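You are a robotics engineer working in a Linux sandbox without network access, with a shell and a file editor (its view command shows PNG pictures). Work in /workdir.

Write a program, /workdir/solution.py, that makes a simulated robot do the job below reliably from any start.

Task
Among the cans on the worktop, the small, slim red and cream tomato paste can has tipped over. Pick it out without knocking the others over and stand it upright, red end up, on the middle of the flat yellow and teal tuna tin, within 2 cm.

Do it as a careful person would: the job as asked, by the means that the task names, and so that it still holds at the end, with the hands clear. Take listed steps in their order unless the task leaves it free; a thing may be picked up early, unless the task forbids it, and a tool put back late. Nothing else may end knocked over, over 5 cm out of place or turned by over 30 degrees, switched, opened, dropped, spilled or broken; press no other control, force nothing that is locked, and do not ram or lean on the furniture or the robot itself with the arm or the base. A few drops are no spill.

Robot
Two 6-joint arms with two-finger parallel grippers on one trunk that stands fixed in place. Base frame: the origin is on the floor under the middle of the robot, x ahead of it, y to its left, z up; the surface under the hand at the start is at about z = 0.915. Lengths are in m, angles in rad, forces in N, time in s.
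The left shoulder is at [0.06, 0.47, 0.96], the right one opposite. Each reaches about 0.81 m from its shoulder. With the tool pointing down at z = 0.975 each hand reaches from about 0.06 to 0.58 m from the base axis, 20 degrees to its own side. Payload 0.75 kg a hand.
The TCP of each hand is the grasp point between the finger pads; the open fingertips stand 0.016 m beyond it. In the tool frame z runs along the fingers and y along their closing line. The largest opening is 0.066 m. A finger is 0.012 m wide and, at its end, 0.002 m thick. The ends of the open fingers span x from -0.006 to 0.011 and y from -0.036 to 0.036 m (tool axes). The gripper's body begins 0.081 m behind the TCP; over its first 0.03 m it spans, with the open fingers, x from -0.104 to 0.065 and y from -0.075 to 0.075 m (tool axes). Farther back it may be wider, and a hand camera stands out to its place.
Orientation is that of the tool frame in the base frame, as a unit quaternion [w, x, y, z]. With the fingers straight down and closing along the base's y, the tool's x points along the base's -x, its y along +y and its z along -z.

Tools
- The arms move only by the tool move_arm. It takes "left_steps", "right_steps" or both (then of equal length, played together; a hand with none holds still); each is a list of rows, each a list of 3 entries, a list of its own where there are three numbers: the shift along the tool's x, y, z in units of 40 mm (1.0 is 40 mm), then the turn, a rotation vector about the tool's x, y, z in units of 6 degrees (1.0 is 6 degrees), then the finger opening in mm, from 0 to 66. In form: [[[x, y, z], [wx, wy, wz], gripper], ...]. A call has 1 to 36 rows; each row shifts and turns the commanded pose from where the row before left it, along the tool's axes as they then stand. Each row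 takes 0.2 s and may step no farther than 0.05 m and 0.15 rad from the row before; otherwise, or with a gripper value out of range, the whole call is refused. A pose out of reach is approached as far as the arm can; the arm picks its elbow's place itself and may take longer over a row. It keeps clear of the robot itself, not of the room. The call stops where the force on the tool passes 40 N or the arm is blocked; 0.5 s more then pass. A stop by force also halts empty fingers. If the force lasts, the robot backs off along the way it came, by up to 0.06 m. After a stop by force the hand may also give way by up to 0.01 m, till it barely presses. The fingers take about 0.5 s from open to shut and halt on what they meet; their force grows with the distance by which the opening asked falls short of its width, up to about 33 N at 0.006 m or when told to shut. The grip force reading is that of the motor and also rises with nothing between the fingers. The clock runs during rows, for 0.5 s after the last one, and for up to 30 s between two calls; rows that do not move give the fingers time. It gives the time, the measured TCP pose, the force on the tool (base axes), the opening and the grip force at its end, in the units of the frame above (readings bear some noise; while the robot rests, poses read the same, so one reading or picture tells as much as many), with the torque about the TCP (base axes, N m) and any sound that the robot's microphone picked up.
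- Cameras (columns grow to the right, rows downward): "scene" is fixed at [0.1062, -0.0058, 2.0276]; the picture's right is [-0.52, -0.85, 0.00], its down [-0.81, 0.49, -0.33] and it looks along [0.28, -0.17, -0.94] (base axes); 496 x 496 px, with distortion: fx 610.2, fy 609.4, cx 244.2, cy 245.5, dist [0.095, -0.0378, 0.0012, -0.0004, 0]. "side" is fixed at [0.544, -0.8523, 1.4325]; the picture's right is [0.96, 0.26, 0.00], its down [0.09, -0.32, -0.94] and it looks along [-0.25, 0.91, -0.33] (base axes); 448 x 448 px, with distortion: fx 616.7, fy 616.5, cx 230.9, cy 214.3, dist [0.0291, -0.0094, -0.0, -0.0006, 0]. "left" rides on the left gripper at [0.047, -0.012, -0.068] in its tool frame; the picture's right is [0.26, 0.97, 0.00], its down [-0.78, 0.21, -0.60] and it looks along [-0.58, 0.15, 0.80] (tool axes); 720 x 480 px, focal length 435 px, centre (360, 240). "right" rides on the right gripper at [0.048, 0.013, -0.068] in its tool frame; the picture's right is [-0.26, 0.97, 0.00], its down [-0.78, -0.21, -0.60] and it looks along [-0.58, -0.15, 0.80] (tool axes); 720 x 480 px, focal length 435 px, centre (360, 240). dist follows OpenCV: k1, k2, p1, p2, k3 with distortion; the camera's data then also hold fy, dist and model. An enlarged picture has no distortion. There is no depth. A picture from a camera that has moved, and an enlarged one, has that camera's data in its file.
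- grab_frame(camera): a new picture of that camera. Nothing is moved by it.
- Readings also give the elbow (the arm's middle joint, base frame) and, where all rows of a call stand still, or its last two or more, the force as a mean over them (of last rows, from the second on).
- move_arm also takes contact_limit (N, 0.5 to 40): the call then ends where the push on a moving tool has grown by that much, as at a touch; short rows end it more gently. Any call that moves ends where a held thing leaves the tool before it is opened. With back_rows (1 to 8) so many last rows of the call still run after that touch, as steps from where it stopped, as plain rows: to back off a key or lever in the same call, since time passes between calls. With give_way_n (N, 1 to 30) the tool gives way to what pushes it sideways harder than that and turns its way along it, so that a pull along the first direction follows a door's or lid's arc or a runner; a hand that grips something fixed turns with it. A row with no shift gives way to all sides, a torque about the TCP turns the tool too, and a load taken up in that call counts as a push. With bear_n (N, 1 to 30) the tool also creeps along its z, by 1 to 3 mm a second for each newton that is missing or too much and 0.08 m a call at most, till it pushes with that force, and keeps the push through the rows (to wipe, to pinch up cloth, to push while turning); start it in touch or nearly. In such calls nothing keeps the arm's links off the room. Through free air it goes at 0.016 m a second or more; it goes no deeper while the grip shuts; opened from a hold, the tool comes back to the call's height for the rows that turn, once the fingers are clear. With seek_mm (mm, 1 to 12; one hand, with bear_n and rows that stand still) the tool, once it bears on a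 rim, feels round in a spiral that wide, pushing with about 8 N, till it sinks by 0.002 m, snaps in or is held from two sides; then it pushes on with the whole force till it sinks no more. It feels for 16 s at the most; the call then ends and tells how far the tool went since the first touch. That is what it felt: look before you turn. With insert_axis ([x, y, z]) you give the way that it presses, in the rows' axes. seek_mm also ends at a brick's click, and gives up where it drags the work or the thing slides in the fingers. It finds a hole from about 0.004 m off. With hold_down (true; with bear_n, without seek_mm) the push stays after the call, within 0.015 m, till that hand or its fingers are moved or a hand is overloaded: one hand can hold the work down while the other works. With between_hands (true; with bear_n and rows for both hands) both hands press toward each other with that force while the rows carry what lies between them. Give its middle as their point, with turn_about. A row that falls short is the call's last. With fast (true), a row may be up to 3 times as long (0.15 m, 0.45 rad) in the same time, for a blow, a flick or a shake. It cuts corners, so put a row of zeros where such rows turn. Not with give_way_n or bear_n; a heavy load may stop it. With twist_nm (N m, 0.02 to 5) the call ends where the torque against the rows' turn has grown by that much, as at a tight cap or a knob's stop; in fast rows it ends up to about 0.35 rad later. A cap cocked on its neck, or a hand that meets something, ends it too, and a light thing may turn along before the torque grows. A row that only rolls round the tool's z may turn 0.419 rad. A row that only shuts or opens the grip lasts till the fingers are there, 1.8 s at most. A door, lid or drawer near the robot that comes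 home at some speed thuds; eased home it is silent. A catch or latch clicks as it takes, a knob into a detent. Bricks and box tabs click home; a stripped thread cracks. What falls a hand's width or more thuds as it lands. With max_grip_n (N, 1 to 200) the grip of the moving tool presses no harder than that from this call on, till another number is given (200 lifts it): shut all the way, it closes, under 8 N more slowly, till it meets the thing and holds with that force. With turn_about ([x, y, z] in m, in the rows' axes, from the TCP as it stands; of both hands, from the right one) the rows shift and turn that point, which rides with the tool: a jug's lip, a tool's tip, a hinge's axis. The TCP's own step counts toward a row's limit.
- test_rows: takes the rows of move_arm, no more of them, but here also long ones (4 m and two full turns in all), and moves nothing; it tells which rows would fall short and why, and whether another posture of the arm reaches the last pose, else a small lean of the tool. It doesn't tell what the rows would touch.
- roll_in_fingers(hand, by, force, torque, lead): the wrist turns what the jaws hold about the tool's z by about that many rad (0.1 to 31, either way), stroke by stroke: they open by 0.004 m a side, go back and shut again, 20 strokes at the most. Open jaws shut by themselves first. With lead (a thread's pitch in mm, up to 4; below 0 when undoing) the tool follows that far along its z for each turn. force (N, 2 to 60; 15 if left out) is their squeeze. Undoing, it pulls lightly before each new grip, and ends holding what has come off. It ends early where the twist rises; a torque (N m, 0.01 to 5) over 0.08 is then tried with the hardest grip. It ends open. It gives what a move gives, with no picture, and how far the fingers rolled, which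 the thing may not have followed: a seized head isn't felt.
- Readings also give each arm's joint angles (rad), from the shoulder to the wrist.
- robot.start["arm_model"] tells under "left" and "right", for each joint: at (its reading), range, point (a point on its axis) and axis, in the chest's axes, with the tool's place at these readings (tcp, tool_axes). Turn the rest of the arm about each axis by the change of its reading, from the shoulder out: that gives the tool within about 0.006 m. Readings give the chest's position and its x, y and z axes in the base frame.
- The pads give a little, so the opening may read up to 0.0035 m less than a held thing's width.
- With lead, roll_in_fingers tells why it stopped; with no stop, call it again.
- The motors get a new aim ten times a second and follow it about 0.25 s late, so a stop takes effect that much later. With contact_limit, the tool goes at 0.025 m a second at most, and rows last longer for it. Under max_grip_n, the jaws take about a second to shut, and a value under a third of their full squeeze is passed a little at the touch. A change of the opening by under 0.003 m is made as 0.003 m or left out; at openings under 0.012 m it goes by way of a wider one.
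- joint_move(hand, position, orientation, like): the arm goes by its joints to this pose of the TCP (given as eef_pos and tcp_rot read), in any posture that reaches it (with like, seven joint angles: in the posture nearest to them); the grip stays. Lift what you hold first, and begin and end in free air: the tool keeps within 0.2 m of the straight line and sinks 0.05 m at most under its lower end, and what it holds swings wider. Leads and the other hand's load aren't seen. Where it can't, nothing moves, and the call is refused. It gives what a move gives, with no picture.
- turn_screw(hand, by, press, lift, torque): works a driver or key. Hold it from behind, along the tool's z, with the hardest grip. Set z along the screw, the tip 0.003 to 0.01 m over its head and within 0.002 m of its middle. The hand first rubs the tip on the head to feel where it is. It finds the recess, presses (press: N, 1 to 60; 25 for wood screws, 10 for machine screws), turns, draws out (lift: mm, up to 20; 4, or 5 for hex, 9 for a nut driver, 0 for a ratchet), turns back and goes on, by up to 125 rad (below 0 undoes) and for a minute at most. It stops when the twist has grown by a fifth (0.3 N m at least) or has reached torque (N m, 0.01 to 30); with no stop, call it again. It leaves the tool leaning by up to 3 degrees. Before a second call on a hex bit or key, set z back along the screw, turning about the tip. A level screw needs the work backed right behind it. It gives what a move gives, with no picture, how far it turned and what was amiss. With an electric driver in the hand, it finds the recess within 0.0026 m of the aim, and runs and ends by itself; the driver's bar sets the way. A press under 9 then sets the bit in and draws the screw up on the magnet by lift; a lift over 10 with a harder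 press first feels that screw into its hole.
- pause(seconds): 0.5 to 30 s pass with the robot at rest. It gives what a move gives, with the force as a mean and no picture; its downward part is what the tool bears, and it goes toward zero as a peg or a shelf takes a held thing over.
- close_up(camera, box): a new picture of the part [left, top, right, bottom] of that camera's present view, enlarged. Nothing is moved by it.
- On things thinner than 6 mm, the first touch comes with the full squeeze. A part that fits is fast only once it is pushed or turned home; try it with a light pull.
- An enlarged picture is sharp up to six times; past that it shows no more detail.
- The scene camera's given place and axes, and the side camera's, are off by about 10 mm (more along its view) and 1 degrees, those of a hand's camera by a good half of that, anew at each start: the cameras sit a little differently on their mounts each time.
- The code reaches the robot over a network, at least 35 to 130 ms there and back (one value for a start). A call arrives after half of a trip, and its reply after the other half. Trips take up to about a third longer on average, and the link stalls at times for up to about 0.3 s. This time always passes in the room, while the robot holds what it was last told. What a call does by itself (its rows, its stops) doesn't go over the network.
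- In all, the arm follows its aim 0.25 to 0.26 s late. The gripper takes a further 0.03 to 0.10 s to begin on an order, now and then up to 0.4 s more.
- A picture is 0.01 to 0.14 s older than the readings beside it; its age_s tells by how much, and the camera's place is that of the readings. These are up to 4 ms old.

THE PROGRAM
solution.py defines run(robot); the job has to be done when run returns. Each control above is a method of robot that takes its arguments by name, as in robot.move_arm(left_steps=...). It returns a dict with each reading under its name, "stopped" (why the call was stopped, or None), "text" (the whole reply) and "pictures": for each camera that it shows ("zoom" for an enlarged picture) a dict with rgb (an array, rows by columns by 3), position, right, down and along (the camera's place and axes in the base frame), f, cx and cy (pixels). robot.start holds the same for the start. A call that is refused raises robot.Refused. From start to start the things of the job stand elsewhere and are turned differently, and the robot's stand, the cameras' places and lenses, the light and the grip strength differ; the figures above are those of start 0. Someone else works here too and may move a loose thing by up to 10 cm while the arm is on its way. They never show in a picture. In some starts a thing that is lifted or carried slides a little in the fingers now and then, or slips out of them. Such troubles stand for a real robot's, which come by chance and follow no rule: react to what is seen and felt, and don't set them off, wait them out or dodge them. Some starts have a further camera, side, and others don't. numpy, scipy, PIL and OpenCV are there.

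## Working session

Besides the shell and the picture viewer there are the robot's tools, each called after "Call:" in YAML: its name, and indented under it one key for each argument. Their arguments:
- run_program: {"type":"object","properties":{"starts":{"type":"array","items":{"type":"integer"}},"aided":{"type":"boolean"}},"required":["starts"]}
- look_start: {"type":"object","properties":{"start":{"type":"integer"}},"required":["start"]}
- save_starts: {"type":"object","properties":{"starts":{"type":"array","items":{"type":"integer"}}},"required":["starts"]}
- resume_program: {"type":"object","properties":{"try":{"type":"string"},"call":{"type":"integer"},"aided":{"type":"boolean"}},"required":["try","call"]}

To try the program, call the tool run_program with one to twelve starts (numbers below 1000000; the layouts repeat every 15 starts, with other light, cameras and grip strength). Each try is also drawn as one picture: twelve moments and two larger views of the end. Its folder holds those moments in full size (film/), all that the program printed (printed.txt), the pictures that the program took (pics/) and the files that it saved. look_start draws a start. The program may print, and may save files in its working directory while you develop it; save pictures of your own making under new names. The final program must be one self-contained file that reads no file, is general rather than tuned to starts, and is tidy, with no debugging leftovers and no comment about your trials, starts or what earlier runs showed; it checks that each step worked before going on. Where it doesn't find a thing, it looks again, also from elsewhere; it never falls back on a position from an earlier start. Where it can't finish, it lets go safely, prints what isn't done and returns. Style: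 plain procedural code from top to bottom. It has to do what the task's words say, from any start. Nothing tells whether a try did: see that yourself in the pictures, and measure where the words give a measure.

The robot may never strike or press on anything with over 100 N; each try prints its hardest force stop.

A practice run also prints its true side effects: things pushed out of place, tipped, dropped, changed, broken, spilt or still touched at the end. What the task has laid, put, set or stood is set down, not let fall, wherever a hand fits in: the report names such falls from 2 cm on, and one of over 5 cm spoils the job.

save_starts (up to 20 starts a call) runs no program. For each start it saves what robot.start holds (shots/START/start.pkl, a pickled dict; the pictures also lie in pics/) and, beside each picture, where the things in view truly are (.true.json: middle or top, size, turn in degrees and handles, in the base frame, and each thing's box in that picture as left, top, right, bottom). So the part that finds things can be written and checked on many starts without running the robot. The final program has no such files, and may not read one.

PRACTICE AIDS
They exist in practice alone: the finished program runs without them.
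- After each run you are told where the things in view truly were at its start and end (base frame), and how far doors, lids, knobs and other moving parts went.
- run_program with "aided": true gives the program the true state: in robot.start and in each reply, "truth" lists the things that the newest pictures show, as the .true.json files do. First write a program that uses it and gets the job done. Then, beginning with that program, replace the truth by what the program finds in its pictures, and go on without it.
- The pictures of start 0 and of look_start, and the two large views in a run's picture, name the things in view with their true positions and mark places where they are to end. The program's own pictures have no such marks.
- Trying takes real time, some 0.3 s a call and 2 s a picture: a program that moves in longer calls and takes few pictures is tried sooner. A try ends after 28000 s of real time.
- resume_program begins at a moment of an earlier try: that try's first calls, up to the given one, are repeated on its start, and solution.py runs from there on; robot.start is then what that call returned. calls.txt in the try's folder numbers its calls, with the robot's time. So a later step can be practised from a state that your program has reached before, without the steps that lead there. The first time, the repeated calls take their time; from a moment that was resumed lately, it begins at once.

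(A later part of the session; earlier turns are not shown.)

```bash
cd /workdir && cat src/20_see.py
```

```text
# ---------------------------------------------------------------- seeing: pictures and fits

def camera_axes(picture):
    return np.array([picture["right"], picture["down"], picture["along"]])


def to_pixels(picture, seen):
    """Pixels of points that are given in the camera's own frame."""
    return seen[..., :2] / np.maximum(seen[..., 2:], 0.005) * picture["f"] + [picture["cx"] - 0.5, picture["cy"] - 0.5]


def project(picture, points):
    return to_pixels(picture, (points - picture["position"]) @ camera_axes(picture).T)


def at_height(picture, points, height):
    """Points moved along their lines of sight to this height."""
    sight = points - picture["position"]
    return picture["position"] + sight * (height - picture["position"][2]) / sight[..., 2:]


def sample(image, pixels):
    """An image's values at pixels; zero outside it."""
    rows = np.clip(pixels, -9, 9999).astype(np.float32).reshape(len(pixels), -1, 2)
    values = cv2.remap(image, rows, None, cv2.INTER_LINEAR, borderValue=0)
    return values.reshape(pixels.shape[:-1] + image.shape[2:])


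def blurred(image, sigma):
    return cv2.GaussianBlur(image.astype(np.float32), (0, 0), sigma)


def red_map(picture):
    """1 where the picture has the red of the can's label, 0 elsewhere."""
    r, g, b = cv2.split(blurred(picture["rgb"], 0.7))
    redness = (r - np.maximum(g, b) - np.abs(g - b - 0.07 * r)) / (r + 8)
    return np.clip((redness - 0.28) / 0.22, 0, 1)


def edge_map(picture, sigma, hidden=None):
    """Per pixel: the edges' doubled direction, scaled by their clearness, and whether it is in view."""
    image = blurred(np.log(picture["rgb"] + 25.0), 0.8)
    dx, dy = (cv2.Sobel(image, cv2.CV_32F, *order, scale=1 / 8) for order in ((1, 0), (0, 1)))
    xx, yy, xy = (blurred(np.mean(a * b, axis=2), sigma) for a, b in ((dx, dx), (dy, dy), (dx, dy)))
    strength = xx + yy
    in_view = np.ones_like(xx) if hidden is None else 1 - hidden.astype(np.float32)
    scale = in_view / (strength + blurred(strength, 2 * sigma + 1) + 0.012 ** 2)
    return np.dstack([(xx - yy) * scale, 2 * xy * scale, in_view])


def skin(picture, centres, axes, radii, heights, shares):
    """Pixels of points on cylinders. Shares from -1 to 1 go round the side in view, 1 to 3 round the back."""
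    frame = camera_axes(picture).T
    centres, axes = (centres - picture["position"]) @ frame, np.broadcast_to(axes, centres.shape) @ frame
    front = np.sum(centres * axes, axis=1, keepdims=True) * axes - centres + 1e-9
    half = np.arccos(np.minimum(radii / np.linalg.norm(front, axis=1, keepdims=True), 1))
    angles = np.where(shares <= 1, shares * half, half + (shares - 1) * (np.pi - half))
    parts = np.stack(np.broadcast_arrays(radii * np.cos(angles), radii * np.sin(angles), heights), axis=-1)
    return to_pixels(picture, centres[:, None] + parts @ np.stack([unit(front), np.cross(axes, unit(front)), axes], 1))


def outline_score(picture, edges, centres, axes, radius, length, lines, count=24):
    """How well edges back the rims, sides, label lines and lid beads of a tin can at these poses."""
    run = np.linspace(-1, 1, count)
    curves = [(1, height, run) for height in (-1, *lines, 1)] + [(1, run, -1), (1, run, 1)]
    on_lid = [(1, 1, run + 2)] + [(bead, 1, 2 * run + 1) for bead in LID_BEADS]
    radii, heights, shares = np.array([np.broadcast_arrays(*curve) for curve in curves + on_lid]).transpose(1, 0, 2)
    rise = np.sum((picture["position"] - centres) * axes, axis=1)[:, None, None] / (length / 2)
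    lid = np.arange(len(radii))[:, None] >= len(curves)
    heights = np.where(lid, np.sign(rise), heights).reshape(len(centres), -1)
    pixels = skin(picture, centres, axes, radius * radii.ravel(), heights * length / 2, shares.ravel())
    pixels = pixels.reshape(len(centres), -1, count, 2)
    dx, dy = np.moveaxis(np.gradient(pixels, axis=2), -1, 0)
    span = np.hypot(dx, dy) + 1e-6
    a, b, in_view = np.moveaxis(sample(edges, pixels), -1, 0)
    weight = span * np.where(lid, np.abs(rise) > 1, 1)
    backed = np.sum(weight * (a * (dy ** 2 - dx ** 2) - b * 2 * dx * dy) / span ** 2, axis=(1, 2))
    return 2 * backed / np.sum(weight * (0.85 * in_view + 0.15), axis=(1, 2))


def label_red(angles, heights):
    """The share of red that the can's label has at these places."""
    red = np.zeros(np.broadcast(angles, heights).shape)
    for first, last, low, high, share in LABEL:
        red[(angles % 360 >= first) & (angles % 360 < last) & (heights > low) & (heights < high)] = share
    return red


def label_score(picture, red, sigma, centres, axes):
    """How well red matches the can's label at these poses, at whichever roll suits best.

    The label is probed all over, and a small gap inside and outside the border of its red band.
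    """
    sights, (low, high) = centres - picture["position"], RED_BAND
    gap = np.clip(1.3 * sigma * np.linalg.norm(sights.mean(axis=0)) / picture["f"], 0.0006, 0.004)
    across = [-1, *np.linspace(-0.82, 0.82, 12), 1]
    along = [-0.02, -0.012, low - gap, *np.linspace(low + gap, high - gap, 8), high + gap]
    shares, heights = np.reshape(np.meshgrid(across, along), (2, -1))
    beside = np.abs(shares) == 1
    half = np.arccos(min(CAN_R / np.median(np.linalg.norm(np.cross(sights, axes), axis=1)), 1))
    rolled = label_red(np.degrees(shares * half) + np.arange(0, 360, 3)[:, None], heights) * ~beside
    rolled = ndimage.uniform_filter1d(rolled, 3, axis=0, mode="wrap")
    contrast = rolled - rolled.mean(axis=1, keepdims=True)
    seen, in_view = np.moveaxis(sample(red, skin(picture, centres, axes, CAN_R + gap * beside, heights, shares)), -1, 0)
    return np.max(seen @ contrast.T / ((0.85 * in_view + 0.15) @ (contrast * rolled).T), axis=1)


def tin_scorer(picture, sigma, hidden=None):
    edges = edge_map(picture, sigma, hidden)
    return lambda centres, axes: outline_score(picture, edges, centres, axes, TIN_R, TIN_H, TIN_LINES)


def can_scorer(picture, sigma):
    edges = edge_map(picture, sigma)
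    red = np.dstack([blurred(red_map(picture), sigma), edges[..., 2]])
    return lambda centres, axes: (outline_score(picture, edges, centres, axes, CAN_R, CAN_H, CAN_LINES)
                                  + label_score(picture, red, sigma, centres, axes))


def climb(scores, size, rounds=8, count=300):
    """The best point for a series of ever finer scores, sought round zero by the cross-entropy method."""
    random = np.random.default_rng(0)
    best, mean, spread = np.zeros(size), np.zeros(size), np.eye(size)
    for score in scores:
        for _ in range(rounds):
            tries = np.vstack([best, np.zeros(size), random.multivariate_normal(mean, spread, count)])
            far = np.linalg.norm(tries, axis=1)
            values = score(tries) - 0.004 * far ** 2 - np.maximum(far - 4, 0)
            elite = tries[np.argsort(-values)[:count // 10]]
            best, steps = elite[0], elite - mean
            mean, spread = elite.mean(axis=0), 0.3 * spread + 0.7 * steps.T @ steps / len(steps)
    return best, score(best[None])[0]


def best_of(poses):
    return max(poses, key=lambda pose: pose["score"])


def fit_pose(picture, scorer, guess, aside, depth, tilt, **options):
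    """A cylinder's best pose near a guess; the numbers say how far off that may be (m, m, rad).

    A guess that is pinched between the fingers has hardly any play along their closing line.
    """
    sight, pinch = guess["centre"] - picture["position"], guess.get("pinch", np.zeros(3))
    play = np.eye(3) - 0.92 * np.outer(pinch, pinch)
    shifts = np.vstack([ring(0, unit(sight), aside, 4)[0][:2], unit(sight) * depth]) @ play
    tips = ring(0, guess["axis"], tilt, 4)[0][:2] @ play

    def poses(tries):
        return guess["centre"] + tries[:, :3] @ shifts, unit(guess["axis"] + tries[:, 3:] @ tips)

    coarse = max(0.3 * aside * picture["f"] / np.linalg.norm(sight), 2.0)
    scores = [scorer(picture, sigma, **options) for sigma in np.geomspace(coarse, 1.2, 4)]
    best, score = climb([lambda tries, score=score: score(*poses(tries)) for score in scores], 5)
    centres, axes = poses(best[None])
    return dict(centre=centres[0], axis=axes[0], score=score)


def fit_can_near(picture, guess, aside, tilt):
    """The can's pose in a hand camera's picture, sought widely and then once more round what was found."""
    rough = fit_pose(picture, can_scorer, guess, aside, aside, tilt)
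    depth = 0.06 * np.linalg.norm(rough["centre"] - picture["position"])
    fine = fit_pose(picture, can_scorer, dict(guess, centre=rough["centre"]), 0.003, depth, 1.3 * tilt)
    return best_of([rough, fine])


def fit_can_held(picture, guess, grip):
    """The can's pose between the fingers: near the guess, else wherever it has slid and turned about the grip."""
    can = fit_can_near(picture, guess, 0.012, 0.1)
    if can["score"] > 1.35 and can["axis"] @ guess["axis"] > np.cos(MOST_TILT):
        return can
    score, pinch, poses = can_scorer(picture, 8), guess["pinch"], []
    along, deep = np.mgrid[-0.044:0.045:0.004, -0.02:0.021:0.004].reshape(2, -1, 1)
    for angle in np.arange(-96, 97, 8):
        axis = Rotation.from_rotvec(angle * pinch, degrees=True).apply(guess["axis"])
        offsets = along * axis + deep * np.cross(axis, pinch) + ((guess["centre"] - grip) @ pinch) * pinch
        centres = grip + offsets[offsets @ picture["along"] > -0.012]
        scores = score(centres, axis[None])
        poses.append(dict(guess, centre=centres[np.argmax(scores)], axis=axis, score=scores.max()))
    likeliest = sorted(poses, key=lambda pose: pose["score"])[-4:] + [dict(guess, **can), guess]
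    fits = [fit_pose(picture, can_scorer, pose, 0.005, 0.005, 0.07) for pose in likeliest]
    return best_of(fits + [dict(guess, score=0.8)])    # if nothing fits, the guess holds


def remounted(picture, mount):
    """A hand camera's picture with the camera where it really sits: shifted and turned in its own frame."""
    axes = camera_axes(picture)
    right, down, along = Rotation.from_rotvec(mount[3:]).as_matrix().T @ axes
    return dict(picture, position=picture["position"] + mount[:3] @ axes, right=right, down=down, along=along)


def find_mount(picture, arm):
    """How a hand camera sits on its mount, from where it sees the dark, open fingers."""
    lines = np.array([np.linspace(a, b, 16)[1:-1] for a, b in FINGER_EDGES])
    lines = np.vstack([lines, lines[:, ::-1] * [1, -1, 1]]) @ arm["axes"].T + arm["place"]
    seen = (lines - picture["position"]) @ camera_axes(picture).T
    light = np.clip(np.mean(picture["rgb"], axis=2) / np.percentile(picture["rgb"], 80), 0.2, 0.6) / 0.4 - 0.5

    def score(tries, image, gap):
        mounts = (tries * MOUNT_PLAY)[:, None, None]
        shifted = seen - mounts[..., :3]
        pixels = to_pixels(picture, shifted - np.cross(mounts[..., 3:], shifted))
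        outward = gap * unit(pixels[:, :, -1:] - pixels[:, :, :1])[..., ::-1] * [-1, 1]
        outer, inner = sample(image, pixels + outward), sample(image, pixels - outward)
        return np.mean((outer[..., 0] - inner[..., 0]) * outer[..., 1] * inner[..., 1], axis=(1, 2))

    images = {sigma: np.dstack([blurred(light, sigma), np.ones(light.shape, np.float32)]) for sigma in (24, 10, 4, 1.5)}
    return climb([partial(score, image=image, gap=sigma) for sigma, image in images.items()], 6)[0] * MOUNT_PLAY
```

```bash
cd /workdir && cat src/25_survey.py
```

```text
# ---------------------------------------------------------------- seeing: the worktop

def map_points(height):
    x, y = np.meshgrid(*(np.arange(low, high, MAP_CELL) for low, high in zip(MAP_LOW, MAP_HIGH)), indexing="ij")
    return np.stack([x, y, np.full_like(x, height)], axis=-1)


def disc(radius):
    return cv2.getStructuringElement(cv2.MORPH_ELLIPSE, (2 * int(round(radius)) + 1,) * 2)


def zoom(robot, camera, whole, centre, reach):
    """A close-up of what lies within reach of a point; 'whole' is a full picture from the same place."""
    size = np.array(whole["rgb"].shape[1::-1])
    half = np.clip(whole["f"] * reach / ((centre - whole["position"]) @ whole["along"]), 20, size.min() / 2)
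    middle = np.clip(project(whole, centre), half, size - half)
    box = [int(value) for value in (*(middle - half), *(middle + half))]
    return robot.close_up(camera=camera, box=box)["pictures"]["zoom"]


def from_above(robot, centre=WORK_CENTRE, reach=0.42):
    return zoom(robot, "scene", robot.start["pictures"]["scene"], centre, reach)


def worktop_tone(picture):
    """The colour of the bare, lit worktop."""
    middle = ring(WORK_CENTRE, UP, np.random.default_rng(0).uniform(0, 0.2, (900, 1)), 900)[0]
    colours = sample(blurred(picture["rgb"], 0.9), project(picture, middle))
    return np.median(colours[np.argsort(colours[:, 0])[400:800]], axis=0)


def worktop_masks(picture, tone):
    """The pixels of the worktop as a whole, and of all that is not bare worktop; shade and glare count as bare."""
    per_cm = 0.01 * picture["f"] / np.linalg.norm(WORK_CENTRE - picture["position"])
    rgb = cv2.GaussianBlur(picture["rgb"], (0, 0), 0.9)
    around = np.maximum(cv2.medianBlur(rgb, 2 * int(6 * per_cm) + 1), tone)
    glare = np.all(rgb >= around, axis=2)
    image = np.log((np.where(glare[..., None], around, rgb) + 10.0) / (tone + 10.0))
    light = image.mean(axis=2)
    tint = np.linalg.norm(image - light[..., None], axis=2)
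    rough = np.abs(blurred(image, 0.6) - blurred(image, 2.0)).max(axis=2)
    plain = (tint < 0.08 - 0.08 * np.minimum(light, 0)) & (light > -1.15) & (rough < 0.03)
    labels, count = ndimage.label(cv2.morphologyEx(plain.astype(np.uint8), cv2.MORPH_OPEN, disc(0.5 * per_cm)))
    lit_area = np.bincount(labels[light > -0.3], minlength=count + 1)[1:] / per_cm ** 2
    top = cv2.convexHull(cv2.findNonZero((labels == 1 + np.argmax(lit_area)).astype(np.uint8)))
    things = cv2.morphologyEx(np.isin(labels, 1 + np.flatnonzero(lit_area > 30), invert=True).astype(np.uint8),
                              cv2.MORPH_OPEN, disc(0.6 * per_cm))
    things |= cv2.dilate(things, disc(1.2 * per_cm)) & (rgb[..., 2] > around[..., 2] + 30)
    things = cv2.morphologyEx(things, cv2.MORPH_CLOSE, disc(0.6 * per_cm))
    return cv2.fillConvexPoly(np.zeros_like(things), top, 1), things


def distance_to(cells):
    """Distance from the marked cells of a map; below zero inside them."""
    return (ndimage.distance_transform_edt(~cells) - ndimage.distance_transform_edt(cells)) * MAP_CELL


def covered(mask, picture, height):
    """The map's cells that, raised to this height, fall on a picture's mask."""
    return sample(mask.astype(np.float32), project(picture, map_points(height))) > 0.5


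def worktop_maps(picture, top, things, can, tin):
    """Maps of the distance to the worktop's edge, to anything on it and to anything tall but can and tin."""
    cells, worktop = map_points(TABLE)[..., :2], covered(top, picture, TABLE)
    offset = cells - can["centre"][:2]
    from_can = np.linalg.norm(offset, axis=-1) - CAN_R
    if not standing(can):
        along = unit(can["axis"][:2])
        from_can = np.maximum(np.abs(offset @ along) - CAN_H / 2, np.abs(offset @ (along[::-1] * [1, -1])) - CAN_R)
    others = (np.maximum.accumulate(worktop, axis=0) & (from_can > 0.008)
              & (np.linalg.norm(cells - tin[:2], axis=-1) > TIN_R + 0.008))
    layers = np.array([covered(things, picture, TABLE + height) for height in np.linspace(0.005, 0.09, 9)])
    maps = dict(to_edge=distance_to(~worktop))
    for name, marked, least in (("to_things", layers[0], 0.008), ("to_tall", layers.mean(axis=0) > 0.8, 0.017)):
        solid = cv2.morphologyEx((marked & others).astype(np.uint8), cv2.MORPH_OPEN, disc(least / MAP_CELL))
        maps[name] = distance_to(solid > 0)
    return maps


def trust(hints, centres):
    """What is added to the score of poses near places where the thing has just been seen."""
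    return sum(weight * (np.linalg.norm((centres - place)[..., :2], axis=-1) < 0.05) for place, weight in hints)


def likely_poses(score, spots, axes, count, hints=()):
    """The best poses on a grid of spots and axes, no two alike: one for each hint, and so many more."""
    if not len(spots):
        return []
    parts = np.array_split(spots, len(spots) // 2000 + 1)
    scores = np.array([np.concatenate([score(part, axis[None]) for part in parts]) for axis in axes])
    best, which, poses = scores.max(axis=0), scores.argmax(axis=0), []
    for allowed in [trust([hint], spots) > 0 for hint in hints] + [True] * count:
        at = np.argmax(best * allowed)
        if np.max(best * allowed) > 0:
            poses.append(dict(centre=spots[at], axis=axes[which[at]], score=best[at]))
            best[np.linalg.norm(spots - spots[at], axis=1) < 0.03] = 0
    return poses


def likely_cans(picture, worktop, hints):
    score = can_scorer(picture, 1.2)
    near_red = distance_to(covered(red_map(picture), picture, TABLE + CAN_R)) < 0.02
    upright = map_points(TABLE + CAN_H / 2)[::2, ::2][worktop[::2, ::2]]
    lying = map_points(TABLE + CAN_R)[::2, ::2][(worktop & near_red)[::2, ::2]]
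    return (likely_poses(score, upright, [UP], 7, hints)
            + likely_poses(score, lying, [level(angle) for angle in np.radians(np.arange(0, 360, 15))], 2))


def likely_tins(picture, worktop, hints, can):
    spots = map_points(TABLE + TIN_H / 2)[::2, ::2][worktop[::2, ::2]]
    return likely_poses(tin_scorer(picture, 1.2, hidden_by(picture, can, 0.002)), spots, [UP], 6, hints)


def hidden_by(picture, can, margin):
    """The pixels that the can covers, and those within a margin of it."""
    rims = [ring(can["centre"] + end * (CAN_H / 2 + margin) * can["axis"], can["axis"], CAN_R + margin, 24)[0]
            for end in (-1, 1)]
    corners = cv2.convexHull(project(picture, np.vstack(rims)).astype(np.int32))
    return cv2.fillConvexPoly(np.zeros(picture["rgb"].shape[:2], np.uint8), corners, 1)


def fit_can(picture, guess):
    """The can's pose in a close-up, whichever way round fits better."""
    tilt = 0.012 if standing(guess) else 0.05
    return best_of(fit_pose(picture, can_scorer, pose, 0.005, 0.025, tilt) for pose in (guess, other_way_round(guess)))


def fit_tin(picture, guess, can):
    """The tin's pose in a close-up. A wide lid adds to the score, and so does teal low on the side."""
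    tin = fit_pose(picture, tin_scorer, guess, 0.004, 0.02, 0.015, hidden=hidden_by(picture, can, 0.002))
    image, centre, axis = blurred(picture["rgb"], 0.7), tin["centre"], tin["axis"]
    heights, shares = np.repeat(np.linspace(-0.4, -0.12, 4) * TIN_H, 15), np.tile(np.linspace(-0.7, 0.7, 15), 4)
    side = sample(image, skin(picture, centre[None], axis[None], TIN_R, heights, shares))[0]
    lid = sample(image, project(picture, ring(centre + axis * TIN_H / 2, axis, 0.85 * TIN_R, 40)[0]))
    r, g, b = np.transpose(side / (np.median(lid, axis=0) + 1))
    teal, nearer = np.mean((b > 1.2 * r) & (b > 1.04 * g)), centre[2] - guess["centre"][2]
    return dict(tin, score=tin["score"] + min(teal, 0.2) + 2 * min(nearer, 0.03))


def best_match(robot, camera, whole, guesses, hints, fit, sure):
    """The guess that stands up best to a close look, refined."""
    best = dict(centre=np.zeros(3), axis=UP, score=0.0)
    for guess in sorted(guesses, key=lambda guess: -guess["score"] - trust(hints, guess["centre"])):
        pose = fit(zoom(robot, camera, whole, guess["centre"], 0.09), guess)
        sunk = guess["centre"][2] - pose["centre"][2]    # a smaller look-alike fits only below the worktop
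        pose["score"] += trust(hints, guess["centre"]) - 6 * max(sunk - 0.02, 0)
        best = best_of([best, pose])
        if best["score"] > sure:
            break
    return best


def find_can_and_tin(robot, camera, whole, picture, worktop, can_hints=(), tin_hints=()):
    """The best matches for can and tin in a picture, which is a part of the camera's whole view."""
    can = best_match(robot, camera, whole, likely_cans(picture, worktop, can_hints), can_hints, fit_can, 1.35)
    tins = likely_tins(picture, worktop, tin_hints, can)
    return can, best_match(robot, camera, whole, tins, tin_hints, partial(fit_tin, can=can), 0.95)


def look_from(robot, state, camera, aim, worktop):
    """Search round a point with the side camera, or with a hand's camera from high above the things."""
    if camera not in HANDS:
        whole = robot.start["pictures"][camera]
        return find_can_and_tin(robot, camera, whole, zoom(robot, camera, whole, aim, 0.35), worktop)
    arm = state[camera]
    place = arm["place"] * [1, 0.6, 1] + 0.06 * UP
    sight = unit(aim - place)
    side = unit(np.cross(UP, sight))
    axes = np.column_stack([np.cross(side, sight), side, sight]) @ turn(1, [0.5])[0]
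    follow(robot, state, camera, swing(arm["joints"], posture(camera, place, axes)), 0.03)
    picture = robot.grab_frame(camera=camera)["pictures"][camera]
    found = find_can_and_tin(robot, camera, picture, picture, worktop)
    follow(robot, state, camera, swing(arm["joints"], arm["home"]), 0.03)
    return found


def at_rest(picture, can, tin, red_end):
    """The can's pose and the middle of the tin's lid, each brought to the height at which it has to rest.

    Little of a standing can's label shows from above, so the hand cameras' word on its red end holds.
    """
    lid = at_height(picture, tin["centre"] + tin["axis"] * TIN_H / 2, TABLE + TIN_H)
    axis = red_end if standing(can) else unit(can["axis"] * [1, 1, abs(can["axis"][2]) > 0.25])
    rise = half_height(axis)
    on_tin = np.linalg.norm(at_height(picture, can["centre"], lid[2] + rise)[:2] - lid[:2]) < TIN_R
    centre = at_height(picture, can["centre"], (lid[2] if on_tin else TABLE) + rise)
    return dict(centre=centre, axis=axis, on_tin=on_tin), lid


def survey(robot, state):
    """Where can, tin and everything else are now, as the overhead camera shows them.

    If it is not sure of can or tin, the other cameras in turn look for them and give it hints.
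    """
    can_hints, tin_hints = [(state["can_at"], state["can_trust"])], [(state["tin_at"], 0.15)]
    helpers = [("side", WORK_CENTRE)] if "side" in robot.start["pictures"] else []
    helpers += [(hand, WORK_CENTRE - [nearer, 0, 0]) for nearer in (0.0, 0.15) for hand in HANDS]
    for helper in helpers + [None]:
        overview = from_above(robot)
        tone = worktop_tone(overview)
        top, things = worktop_masks(overview, tone)
        worktop = distance_to(covered(top, overview, TABLE)) < 0.02
        can, tin = find_can_and_tin(robot, "scene", robot.start["pictures"]["scene"], overview, worktop,
                                    can_hints, tin_hints)
        if can["score"] > 0.9 and tin["score"] > 0.6:
            can, tin = at_rest(overview, can, tin, state["red_end"])
            state.update(can_at=can["centre"], tin_at=tin)
            maps = worktop_maps(overview, top, things, can, tin)
            return dict(maps, can=can, tin=tin, tone=tone, rgb=overview["rgb"], failed=state["failed"])
        if helper:
            found = look_from(robot, state, *helper, worktop)
            for pose, hints, least in zip(found, (can_hints, tin_hints), (1.15, 0.8)):
                if pose["score"] > least:
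                    hints.append((pose["centre"], 0.35))
    raise Retry("the can and the tin are not both to be seen")


def check_nothing_moved(robot, world):
    """Bare worktop where the tin or a tall thing stood means that someone has moved it."""
    overview, cells = from_above(robot), map_points(TABLE)[..., :2]
    taken = (world["to_tall"] < -0.008) | (np.linalg.norm(cells - world["tin"][:2], axis=-1) < TIN_R - 0.008)
    taken &= np.linalg.norm(cells - WORK_CENTRE[:2], axis=-1) < 0.33
    changed = blurred(np.abs(blurred(overview["rgb"], 1) - blurred(world["rgb"], 1)).max(axis=2), 3) > 12
    bare = worktop_masks(overview, world["tone"])[1] == 0
    vacated = taken & covered(bare & changed, overview, TABLE + TIN_H)
    if vacated.any() and distance_to(vacated).min() < -0.009:
        raise Retry("something on the worktop has been moved")


def check_tin_below(robot, world, can):
    """The hand hides much of the tin, so look for one that shows beside the place where it was."""
    picture, centre = from_above(robot, world["tin"], 0.17), world["tin"] - UP * TIN_H / 2
    light = blurred(picture["rgb"].mean(axis=2), 1.5)
    arm = cv2.dilate((light < 0.45 * np.percentile(light, 85)).astype(np.uint8), disc(5))
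    score = tin_scorer(picture, 1.5, arm | hidden_by(picture, can, 0.01))
    spots = map_points(centre[2])
    away = np.linalg.norm(spots - centre, axis=-1)
    beside = likely_poses(score, spots[(away > 0.012) & (away < 0.11) & (world["to_tall"] > 0.03)], [UP], 1)
    if beside and beside[0]["score"] > max(0.45, score(centre[None], UP[None])[0]):
        raise Retry("the tin has been moved")
```

```bash
cd /workdir && cat src/30_plan.py
```

```text
# ---------------------------------------------------------------- planning

def lookup(grid, points):
    """Values of a worktop map below these points."""
    cells = np.round((points[..., :2] - MAP_LOW) / MAP_CELL).astype(int)
    return grid[np.clip(cells[..., 0], 0, grid.shape[0] - 1), np.clip(cells[..., 1], 0, grid.shape[1] - 1)]


def gaps(world, points):
    """Distances of points from the worktop, from the tin and from the tall things."""
    height = points[..., 2] - TABLE
    beside_tin = np.linalg.norm(points[..., :2] - world["tin"][:2], axis=-1) - TIN_R
    found = [height]
    for beside, above in ((beside_tin, height - TIN_H), (lookup(world["to_tall"], points), height - TALL)):
        outside = np.hypot(np.maximum(beside, 0), np.maximum(above, 0))
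        found.append(outside + np.minimum(np.maximum(beside, above), 0))
    return np.stack(found, axis=-1)


def arm_balls(hand, path):
    """Centres (per posture) and radii of the balls that cover gripper and forearm."""
    places, axes, elbows = forward(hand, path)
    gripper = places[:, None] + GRIPPER_BALLS[:, :3] @ axes.transpose(0, 2, 1)
    share = np.linspace(0, 1, 7)[:-1, None]
    forearm = elbows[:, None] * (1 - share) + gripper[:, -1:] * share
    return np.concatenate([gripper, forearm], axis=1), np.append(GRIPPER_BALLS[:, 3], [FOREARM_RADIUS] * 6)


def arm_clear(world, hand, path, margin):
    """Whether the arm can run along a path and keep this far from everything."""
    path = np.atleast_2d(path)
    if not in_range(path, PLAN_RANGE) or np.any(np.abs(np.diff(path, axis=0)) > 0.3):
        return False
    centres, radii = arm_balls(hand, path)
    room = gaps(world, centres) - radii[:, None]
    needed = np.tile([max(0.6 * margin, 0.002), 0.7 * margin, margin], (len(radii), 1))
    needed[radii < 0.015, :2] = 0.0, 0.1 * margin    # fingertips have to come near what the can rests on
    return bool(np.all(room > needed))


def load_clear(world, hand, path, held, margin):
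    """Whether the held can keeps its distance; it may be near things only where it rests."""
    places, axes, _ = forward(hand, path)
    rims = np.vstack([ring(held["centre"] + along * CAN_H * held["axis"], held["axis"], CAN_R, 12)[0]
                      for along in (-0.5, 0.0, 0.5)])
    room = gaps(world, places[:, None] + rims @ axes.transpose(0, 2, 1)).min(axis=1)
    needed = np.full_like(room, margin)
    for end in (0, -1):
        travel = np.linalg.norm(places - places[end], axis=1)[:, None]
        needed = np.minimum(needed, room[end] - 0.004 + 0.25 * travel)
    return bool(np.all(room >= needed))


def grasp_pose(can, grasp):
    """The TCP pose for a grasp: the fingers come along 'toward', leaning toward one end of the can."""
    end = grasp["end"] * can["axis"]
    toward = unit(grasp["toward"] - (grasp["toward"] @ end) * end)
    cos, sin = np.cos(grasp["lean"]), np.sin(grasp["lean"])
    x, z = -cos * end - sin * toward, cos * toward - sin * end
    place = can["centre"] + grasp["along"] * end + grasp["deep"] * toward
    return place, np.column_stack([x, np.cross(z, x), z])


def headings(hand, centre):
    """Level directions from which a hand may come to a place, the handiest first."""
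    outward = np.arctan2(*(centre - SHOULDER[hand])[1::-1])
    return [level(outward + MIRROR[hand] * np.radians(a)) for a in (-35, -50, -20, 35, 0, 20, 50, -70, 70)]


def downward(can, roll):
    """The direction down onto a lying can, rolled about it by so many degrees."""
    return Rotation.from_rotvec(can["axis"] * roll, degrees=True).apply(-UP)


def handy_grasps(can, to_stand):
    """Ways to take the can by its middle, the handiest first."""
    hands = sorted(HANDS, key=lambda hand: np.linalg.norm(can["centre"] - SHOULDER[hand]))
    if standing(can):
        end = np.sign(can["axis"][2])
        ways = [(hand, toward, end, lean) for lean in ((45, 55, 35) if to_stand else (30, 20))
                for hand in hands for toward in headings(hand, can["centre"])]
    else:
        leans = [(1, lean) for lean in (32, 38, 26, 21)]
        if not to_stand:
            leans = [(end, lean) for lean in (0, 15, 30, -15, -30) for end in (1, -1)]
        ways = [(hand, downward(can, roll), end, lean)
                for roll in (0, 10, -10) for end, lean in leans for hand in hands]
    return [dict(hand=hand, toward=toward, end=end, lean=np.radians(lean), along=0.008, deep=0.003)
            for hand, toward, end, lean in ways]


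def all_grasps(can, to_stand):
    """The handy grasps and those for a can that is hemmed in: with the fingertips, off its middle, from any side."""
    if standing(can):
        ways = itertools.product((0.008, 0.022), (35, 55, 20, 70, 85), [np.sign(can["axis"][2])],
                                 [level(angle) for angle in np.radians(np.arange(0, 360, 15))], HANDS)
    else:
        ways = itertools.product((0.008, 0.022, -0.018, 0.03), (0, 20, -20, 40, 55), (1, -1),
                                 [downward(can, roll) for roll in (0, 15, -15, 23, -23, 30, -30)], HANDS)
    return handy_grasps(can, to_stand) + [
        dict(hand=hand, toward=toward, end=end, lean=np.radians(lean), along=along, deep=-0.0065 * (lean < 60))
        for along, lean, end, toward, hand in ways]


def times_failed(world, grasp):
    return sum(other["hand"] == grasp["hand"] and other["toward"] @ grasp["toward"] > 0.95 for other in world["failed"])


def way_in(world, can, grasp, margin):
    """How a hand gets to a grasp or away from it: the step back and the posture for a first look."""
    hand = grasp["hand"]
    place, axes = grasp_pose(can, grasp)
    at_can = inverse(hand, place, axes)[0]
    if not arm_clear(world, hand, at_can, margin):
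        return None
    for slant in (20, 10, 0):
        back = 0.06 * (np.sin(np.radians(slant)) * axes[:, 0] - np.cos(np.radians(slant)) * axes[:, 2])
        near = inverse(hand, place + back, axes)[0]
        if not arm_clear(world, hand, line(hand, near, at_can), margin):
            continue
        for pitch, distance in itertools.product((15, 25, 5, -15, -30), (0.15, 0.19)):
            tipped = axes @ turn(1, [-np.radians(pitch)])[0]
            if standing(can):
                tipped = axes @ turn(1, [np.radians(pitch)])[0]
            far = inverse(hand, place + tipped @ np.array([0.30, 0, -0.95]) * distance, tipped)[0]
            if (arm_clear(world, hand, far, margin + 0.02)
                    and arm_clear(world, hand, line(hand, far, near), margin)):
                return dict(at_can=at_can, back=back, near=near, far=far)
    return None


def way_across(world, hand, start, end, held, margin, rises):
    """The lowest way found on which the can is carried between two postures, as a list of postures."""
    places, axes, _ = forward(hand, [start, end])
    inward = unit((SHOULDER[hand] - places[0]) * [1, 1, 0])
    backward = -axes[0][:, 2] * [1, 1, 0]
    onward = (places[1] - places[0]) * [1, 1, 0]
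    berth = max(margin, LEAST_MARGIN)
    asides = [0.04 * backward, 0.03 * inward, 0 * UP, 0.1 * backward, 0.06 * inward, 0.3 * onward]
    for rise in rises:
        height = places[:, 2].max() + rise
        for aside in asides:
            tops = np.array([places[0] + aside, places[1]])
            tops[:, 2] = height
            postures = [start, *inverse(hand, tops, axes), end]
            if in_range(np.array(postures), PLAN_RANGE):
                path = line_through(hand, postures)
                if arm_clear(world, hand, path, margin) and load_clear(world, hand, path, held, berth):
                    return postures
    return None


def plan_move(world, can, goal, care, known):
    """A whole pick-and-place from one pose of the can to another, or None. A held can keeps its grasp."""
    grasps, margin, rises = care
    key = (*can["centre"], standing(goal), margin)
    if "grasp" in can:
        known[key] = [(can["grasp"], dict(at_can=inverse(can["grasp"]["hand"], *grasp_pose(can, can["grasp"]))[0]))]
    elif key not in known:
        fresh = [grasp for grasp in grasps(can, standing(goal)) if times_failed(world, grasp) < 3]
        found = ((grasp, way_in(world, can, grasp, margin)) for grasp in fresh)
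        known[key] = [(grasp, way) for grasp, way in found if way]
    for grasp, entry in known[key]:
        hand = grasp["hand"]
        place, axes = grasp_pose(can, grasp)
        held = dict(centre=(can["centre"] - place) @ axes, axis=can["axis"] @ axes)
        towards = headings(hand, goal["centre"]) if standing(goal) else [-UP]
        if standing(can) and standing(goal):
            towards = sorted([grasp["toward"]] + towards, key=lambda toward: -toward @ grasp["toward"])[:3]
        for toward in towards:
            leave = way_in(world, goal, dict(grasp, toward=toward), max(margin, LEAST_MARGIN))
            across = leave and way_across(world, hand, entry["at_can"], leave["at_can"], held, margin, rises)
            if across:
                return dict(hand=hand, can=can, goal=goal, grasp=grasp, held=held,
                            entry=entry, across=across, leave=leave)
    return None


def free_spots(world, room):
    """Places on the bare worktop, well away from its edge, the nearest to can and tin first."""
    spots = np.array([[x, y, TABLE] for x in np.arange(0.25, 0.55, 0.025) for y in np.arange(-0.35, 0.35, 0.025)])
    to_tin = np.linalg.norm(spots[:, :2] - world["tin"][:2], axis=1)
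    to_can = np.linalg.norm(spots[:, :2] - world["can"]["centre"][:2], axis=1)
    to_edge, to_things = lookup(world["to_edge"], spots), lookup(world["to_things"], spots)
    cost = to_can + 1.3 * to_tin - 1.5 * np.minimum(to_edge, 0.12) - np.minimum(to_things, 0.11)
    good = (to_edge > room + 0.035) & (to_things > room + 0.025) & (to_tin > TIN_R + room + 0.045)
    return spots[good][np.argsort(cost[good])][:40]


def best_move(world, cares):
    """The pick-and-place that brings the job forward most: onto the tin, else upright, else into the open."""
    can, known = world["can"], {}
    on_tin = dict(centre=world["tin"] + UP * CAN_H / 2, axis=UP, on_tin=True)
    for care in cares if can["axis"][2] > 0.8 and "grasp" not in can else ():
        move = plan_move(world, can, on_tin, care, known)
        if move:
            return move
    for care in cares if can["axis"][2] > -0.8 else ():
        for spot in free_spots(world, CAN_R + max(care[1], LEAST_MARGIN)):
            stood = dict(centre=spot + UP * CAN_H / 2, axis=UP, on_tin=False)
            move = plan_move(world, can, stood, care, known)
            if move and plan_move(world, stood, on_tin, care, known):
                return move
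    for care in cares:
        spots = free_spots(world, CAN_H / 2 + max(care[1], LEAST_MARGIN))
        for spot, angle in itertools.product(spots, (180, 135, 225)):
            laid = dict(centre=spot + UP * CAN_R, axis=level(np.radians(angle)), on_tin=False)
            move = plan_move(world, can, laid, care, known)
            if move:
                return move
    return None


def choose_move(world):
    """The best move, with a handy grasp if there is one, carried low and with the widest berth to be had."""
    low, high = (0.028, 0.045, 0.065), (0.028, 0.045, 0.065, 0.10, 0.16)
    usual = [(0.025, low), (0.018, low), (0.012, low), (0.018, high), (0.012, high), (LEAST_MARGIN, high)]
    move = best_move(world, [(handy_grasps, margin, rises) for margin, rises in usual])
    for margin in (0.012, LEAST_MARGIN, 0.002, -0.003):    # the map draws things somewhat too large
        move = move or best_move(world, [(all_grasps, margin, high)])
    if not move:
        world["failed"].clear()
        raise Retry("there is no safe way to move the can")
    return move


def plan_anew(world, move, station, held):
    """The best way to set the can down on the worktop, after it has turned in the fingers at a station."""
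    axes = station["tool"]
    offset, axis = -axes @ (held["centre"] * [1, 0, 1]), axes @ unit(held["axis"] * [1, 0, 1])
    end = move["grasp"]["end"] * axis
    lean = np.arctan2(-end @ axes[:, 2], -end @ axes[:, 0])
    toward = np.cos(lean) * axes[:, 2] - np.sin(lean) * axes[:, 0]
    grasp = dict(move["grasp"], toward=toward, lean=lean, along=offset @ end, deep=offset @ toward)
    return choose_move(dict(world, can=dict(centre=station["planned"] - offset, axis=axis, grasp=grasp)))


def way_through_air(world, hand, start, end, can_places):
    """A path for the empty hand over all things, the can included: the lowest with room, else the roomiest."""
    cells = map_points(TABLE)[..., :2]
    to_cans = [np.linalg.norm(cells - place[:2], axis=-1) - CAN_H / 2 for place in can_places]
    world = dict(world, to_tall=np.min([world["to_tall"], *to_cans], axis=0))
    places, axes, _ = forward(hand, [start, end])
    inward, ways = unit((SHOULDER[hand] - places) * [1, 1, 0]), []
    for height, aside in itertools.product((1.08, 1.13, 1.19), (0.0, 0.04, -0.04)):
        rises = np.maximum(height - places[:, 2:], 0)
        tops = inverse(hand, places + rises * UP + aside * inward * (rises > 0), axes)
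        path = np.vstack([line(hand, start, tops[0]), swing(*tops), line(hand, tops[1], end)])
        centres, radii = arm_balls(hand, path)
        room = (gaps(world, centres) - radii[:, None]).min(axis=2)
        lack = np.max(np.minimum(np.minimum(room[0], room[-1]) - 0.003, 0.045) - room)
        if not in_range(path, FULL_RANGE) or np.abs(np.diff(path, axis=0)).max() > 0.3:
            lack += 0.03
        if lack <= 0:
            return path
        ways.append((lack, path))
    return min(ways, key=lambda way: way[0])[1]
```

```bash
cd /workdir && cat src/40_job.py; ls dev; ls runs | tail -50 | tr '\n' ' '
```

```text
# ---------------------------------------------------------------- the job

def hand_picture(robot, state, hand):
    return remounted(robot.grab_frame(camera=hand)["pictures"][hand], state[hand]["mount"])


def see_can(robot, state, hand, guess, aside, whole=False):
    """The can's pose as the hand's camera shows it near a guess; with all of it in view, which way round too."""
    for widen in (1.0, 1.4):
        picture = hand_picture(robot, state, hand)
        can = fit_can_near(picture, guess, widen * aside, 0.06)
        if whole and fit_can_near(picture, other_way_round(guess), aside, 0.06)["score"] > max(can["score"], 1.2):
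            state["red_end"] = -guess["axis"] if standing(guess) else UP
            raise Retry("the can is the other way round")
        if can["score"] > 1.05 and np.linalg.norm(can["centre"] - guess["centre"]) < 2.6 * aside:
            return can
    raise Retry("the can is not where it was")


def see_held(robot, state, hand):
    """Bring the can's pose in the fingers up to date, and tell how far it has slid there."""
    arm = state[hand]
    if holding(arm):
        place, axes, held = arm["place"], arm["axes"], arm["held"]
        guess = dict(centre=place + axes @ held["centre"], axis=axes @ held["axis"], pinch=axes[:, 1])
        can = fit_can_held(hand_picture(robot, state, hand), guess, place)
        slid = np.linalg.norm(can["centre"] - guess["centre"])
        if slid > 0.012:    # it may just have left the fingers, so read their opening anew
            set_grip(robot, state, hand, SHUT)
        if holding(arm):
            arm["held"] = dict(centre=(can["centre"] - place) @ axes, axis=can["axis"] @ axes)
            return slid
    raise Retry("the can is not in the fingers")


def take_can(robot, state, move):
    """Close in on the can in steps, aiming anew from each, and grip it. Gives its pose as the arm reads it."""
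    hand, entry, planned = move["hand"], move["entry"], grasp_pose(move["can"], move["grasp"])[1]
    can = see_can(robot, state, hand, move["can"], 0.022, whole=True)
    places, axes, _ = forward(hand, line(hand, entry["far"], entry["near"]))
    halfway = places[len(places) // 2] + can["centre"] - move["can"]["centre"]
    go_to(robot, state, hand, posture(hand, halfway, axes[len(axes) // 2]), 0.02)
    for share, aside, within in ((1.0, 0.009, 0.02), (0.6, 0.008, 0.002), (0.0, 0.005, 0.002)):
        can = see_can(robot, state, hand, can, aside)
        place, axes = grasp_pose(can, move["grasp"])
        go_to(robot, state, hand, posture(hand, place + share * entry["back"], axes, planned), within)
    state[hand]["held"] = move["held"]
    set_grip(robot, state, hand, SHUT)
    see_held(robot, state, hand)
    return dict(can, tool=state[hand]["axes"], shift=can["centre"] - move["can"]["centre"], was=move["can"]["axis"])


def posture_for(state, hand, pose, height=0.0):
    """The posture, with nearly the pose's tool axes, in which the held can hangs this high over that pose."""
    held, tool = state[hand]["held"], pose["tool"]
    tilt = np.cross(tool @ held["axis"], pose["axis"])
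    righted = Rotation.from_rotvec(tilt * MOST_TILT / max(np.linalg.norm(tilt), MOST_TILT)).as_matrix() @ tool
    height += half_height(righted @ held["axis"]) - half_height(pose["axis"])
    return posture(hand, pose["centre"] + height * UP - righted @ held["centre"], righted, tool)


def carry_to(robot, state, hand, pose):
    follow(robot, state, hand, line(hand, state[hand]["joints"], posture_for(state, hand, pose), 0.005))


def lower_to_touch(robot, state, hand, depth):
    """Go down in small steps till the hand stops following, then ease off. False if nothing is met."""
    arm = state[hand]
    start, axes, aim, heights = arm["place"], arm["axes"], arm["joints"], []
    for sunk in np.arange(0.004, depth + 0.012, 0.004):
        before, aim = aim, posture(hand, start - sunk * UP, axes)
        follow(robot, state, hand, line(hand, before, aim))
        heights.append(arm["place"][2])
        behind = heights[-1] - (start[2] - sunk)
        if behind > 0.014 or (behind > 0.007 and len(heights) > 2 and heights[-3] - heights[-1] < 0.0015):
            send_rows(robot, state, hand, [[((behind - 0.002) * axes[2] / 0.04).tolist(), [0, 0, 0], arm["grip"]]])
            return True
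    return False


def touch_down(robot, state, hand, pose, leeway):
    """Lower the held can to a pose, where it has to meet its support within the leeway."""
    go_to(robot, state, hand, posture_for(state, hand, pose, HOVER))
    if not lower_to_touch(robot, state, hand, HOVER + leeway):
        raise Retry("nothing bears the can")


def release(robot, state, hand, back):
    set_grip(robot, state, hand, OPEN)
    go_to(robot, state, hand, posture(hand, state[hand]["place"] + back, state[hand]["axes"]), 0.008)


def stations(move, origin, tool):
    """The can's poses on its way, as the arm will read them: lifted, halfway, over the goal and at the goal.

    The fixed cameras and the arm's readings disagree by about the same shift and tilt all along the way.
    """
    hand, held, (_, lifted, over, down) = move["hand"], move["held"], move["across"]
    across, poses = line(hand, lifted, over), []
    for place, axes, _ in zip(*forward(hand, [lifted, across[int(0.45 * len(across))], over, down])):
        axis = origin["axis"] if axes @ held["axis"] @ origin["was"] > 0.999 else axes @ held["axis"]
        centre = place + origin["shift"] + axes @ held["centre"]
        poses.append(dict(centre=centre, axis=axis, tool=axes if poses else tool, planned=place))
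    return poses


def deliver(robot, state, world, move, origin, passed):
    """Carry the can by a move's stations till it rests at the goal. False if it turns in the fingers before."""
    hand, arm, on_tin = move["hand"], state[move["hand"]], move["goal"]["on_tin"]
    *way, goal = stations(move, origin, arm["axes"])
    for station in way:
        carry_to(robot, state, hand, station)
        slid = see_held(robot, state, hand)
        turned = arm["held"]["axis"] @ move["held"]["axis"] < np.cos(1.3 * MOST_TILT)
        if slid > 0.012 and not turned and not passed:
            raise Retry("the can has slid in the fingers")
        passed.append(station)
        if turned:
            return False
        if slid > 0.005:
            carry_to(robot, state, hand, station)
    if on_tin:
        check_tin_below(robot, world, dict(way[-1], centre=way[-1]["centre"] - origin["shift"]))
    touch_down(robot, state, hand, goal, 0.014 if on_tin else 0.03)
    see_held(robot, state, hand)
    if arm["axes"] @ arm["held"]["axis"] @ goal["axis"] < np.cos(1.5 * MOST_TILT):
        carry_to(robot, state, hand, way[-1])
        return False
    return True


def move_can(robot, state, world, move):
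    """One pick-and-place. If the grip or the goal turns out not to be as it should, the can is put back."""
    hand, arm, entry = move["hand"], state[move["hand"]], move["entry"]
    state["can_trust"] = 0.0
    follow(robot, state, hand, way_through_air(world, hand, arm["joints"], entry["far"], [move["can"]["centre"]]), 0.03)
    check_nothing_moved(robot, world)
    origin, passed = take_can(robot, state, move), []
    try:
        check_nothing_moved(robot, world)
        while not deliver(robot, state, world, move, origin, passed):
            if len(passed) > 8:
                raise Retry("the can keeps turning in the fingers")
            move = plan_anew(world, move, passed[-1], arm["held"])
    except Retry:
        if holding(arm):
            for station in passed[::-1]:
                carry_to(robot, state, hand, station)
                see_held(robot, state, hand)
            touch_down(robot, state, hand, origin, 0.03)
            release(robot, state, hand, entry["back"])
        raise
    release(robot, state, hand, move["leave"]["back"])
    state.update(can_at=move["goal"]["centre"], red_end=UP)
    far, axes, _ = forward(hand, move["leave"]["far"])
    follow(robot, state, hand, line(hand, arm["joints"], posture(hand, far[0] + origin["shift"], axes[0])))
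    see_can(robot, state, hand, dict(move["goal"], centre=move["goal"]["centre"] + origin["shift"]), 0.015, whole=True)
    state["can_trust"] = 0.35


def let_go(robot, state, hand):
    """Set down whatever is still between the shut fingers, and open them."""
    arm = state[hand]
    set_grip(robot, state, hand, SHUT)
    if arm["width"] > 0.01:
        centre, axis = (arm["axes"] @ arm["held"][part] for part in ("centre", "axis"))
        lower_to_touch(robot, state, hand, (arm["place"] + centre)[2] - half_height(axis) - TABLE + HOVER)
    set_grip(robot, state, hand, OPEN)


def park(robot, state, world):
    """Take the hands back to where they began, empty and open."""
    for hand in HANDS:
        arm = state[hand]
        if arm["grip"] == SHUT:
            let_go(robot, state, hand)
        if np.abs(arm["joints"] - arm["home"]).max() > 0.1:
            path = swing(arm["joints"], arm["home"])
            if world:
                path = way_through_air(world, hand, arm["joints"], arm["home"], [state["can_at"], arm["place"]])
            follow(robot, state, hand, path, 0.03)


def off_centre(world):
    """How far the can stands from the tin's middle; infinite unless it stands on the tin, red end up."""
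    can = world["can"]
    return np.linalg.norm(can["centre"][:2] - world["tin"][:2]) if can["on_tin"] and can["axis"][2] > 0.8 else np.inf


def run(robot):
    state = {hand: dict(sense=np.zeros(6), grip=OPEN) for hand in HANDS}
    state.update(can_at=np.full(3, np.inf), can_trust=0.0, tin_at=np.full(3, np.inf), red_end=UP, failed=[])
    take_readings(state, robot.start)
    for hand in HANDS:
        state[hand].update(home=state[hand]["joints"], mount=find_mount(robot.start["pictures"][hand], state[hand]))

    world = None
    for attempts_left in range(ATTEMPTS, -1, -1):
        try:
            park(robot, state, world)
            world = survey(robot, state)
            if off_centre(world) < (0.011 if attempts_left else 0.017):
                print(f"Done: the can stands on the tin, red end up, {off_centre(world) * 1000:.0f} mm off its middle.")
                return
            if attempts_left:
                move = choose_move(world)
                state["failed"].append(move["grasp"])    # counts as failed until it has worked
                move_can(robot, state, world, move)
                state["failed"].clear()
        except (Retry, robot.Refused) as trouble:
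            print(f"Starting over: {trouble}.")
    print("Not done: the can does not stand red end up on the middle of the tin.")
an1.py
an2.py
brief.sh
c2_near.py
c3_near.py
c_near.py
data.py
errs.py
ex1.py
ex2.py
ex3.py
ex_head.py
fing.pkl
fing.py
fing2.pkl
fing2.py
handlook.py
held.pkl
kin.py
label.npy
lib.py
loosen.py
mk_near.py
mk_rand.py
mont.py
mounts.pkl
o_near.py
only_survey.py
ov.py
pick.py
rolls.py
scatter.py
shift_tin.py
show.py
show2.py
showlog.py
sub.py
t_cand.py
t_cover.py
t_fit.py
t_hand.py
t_held.py
t_held2.py
t_maps.py
t_mask.py
t_mirror.py
t_mount.py
t_near.py
t_pivot.py
t_plan.py
t_rand.py
t_row.py
t_row2.py
t_scan.py
t_vac.py
truthworld.py
two.sh
unwrap.py
v1.py
v2.py
v3.py
v4.py
v5.py
v6.py
v_case.py
v_row.py
wrap.py
012_start9 013_start0 014_start0 015_start10 015_start11 015_start12 015_start13 015_start14 015_start4 015_start6 015_start7 015_start8 016_start12 016_start21 016_start25 017_start16 017_start19 017_start23 017_start28 018_start17 018_start26 019_start17 019_start26 019_start30 020_start26 021_start17 021_start20 021_start33 021_start38 021_start4 021_start6 022_start1 022_start4 022_start9 023_start13 023_start2 023_start8 024_start40 024_start41 024_start42 024_start43 024_start44 024_start45 025_start43 025_start46 025_start47 025_start48 026_start43 026_start46 026_start47 
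```

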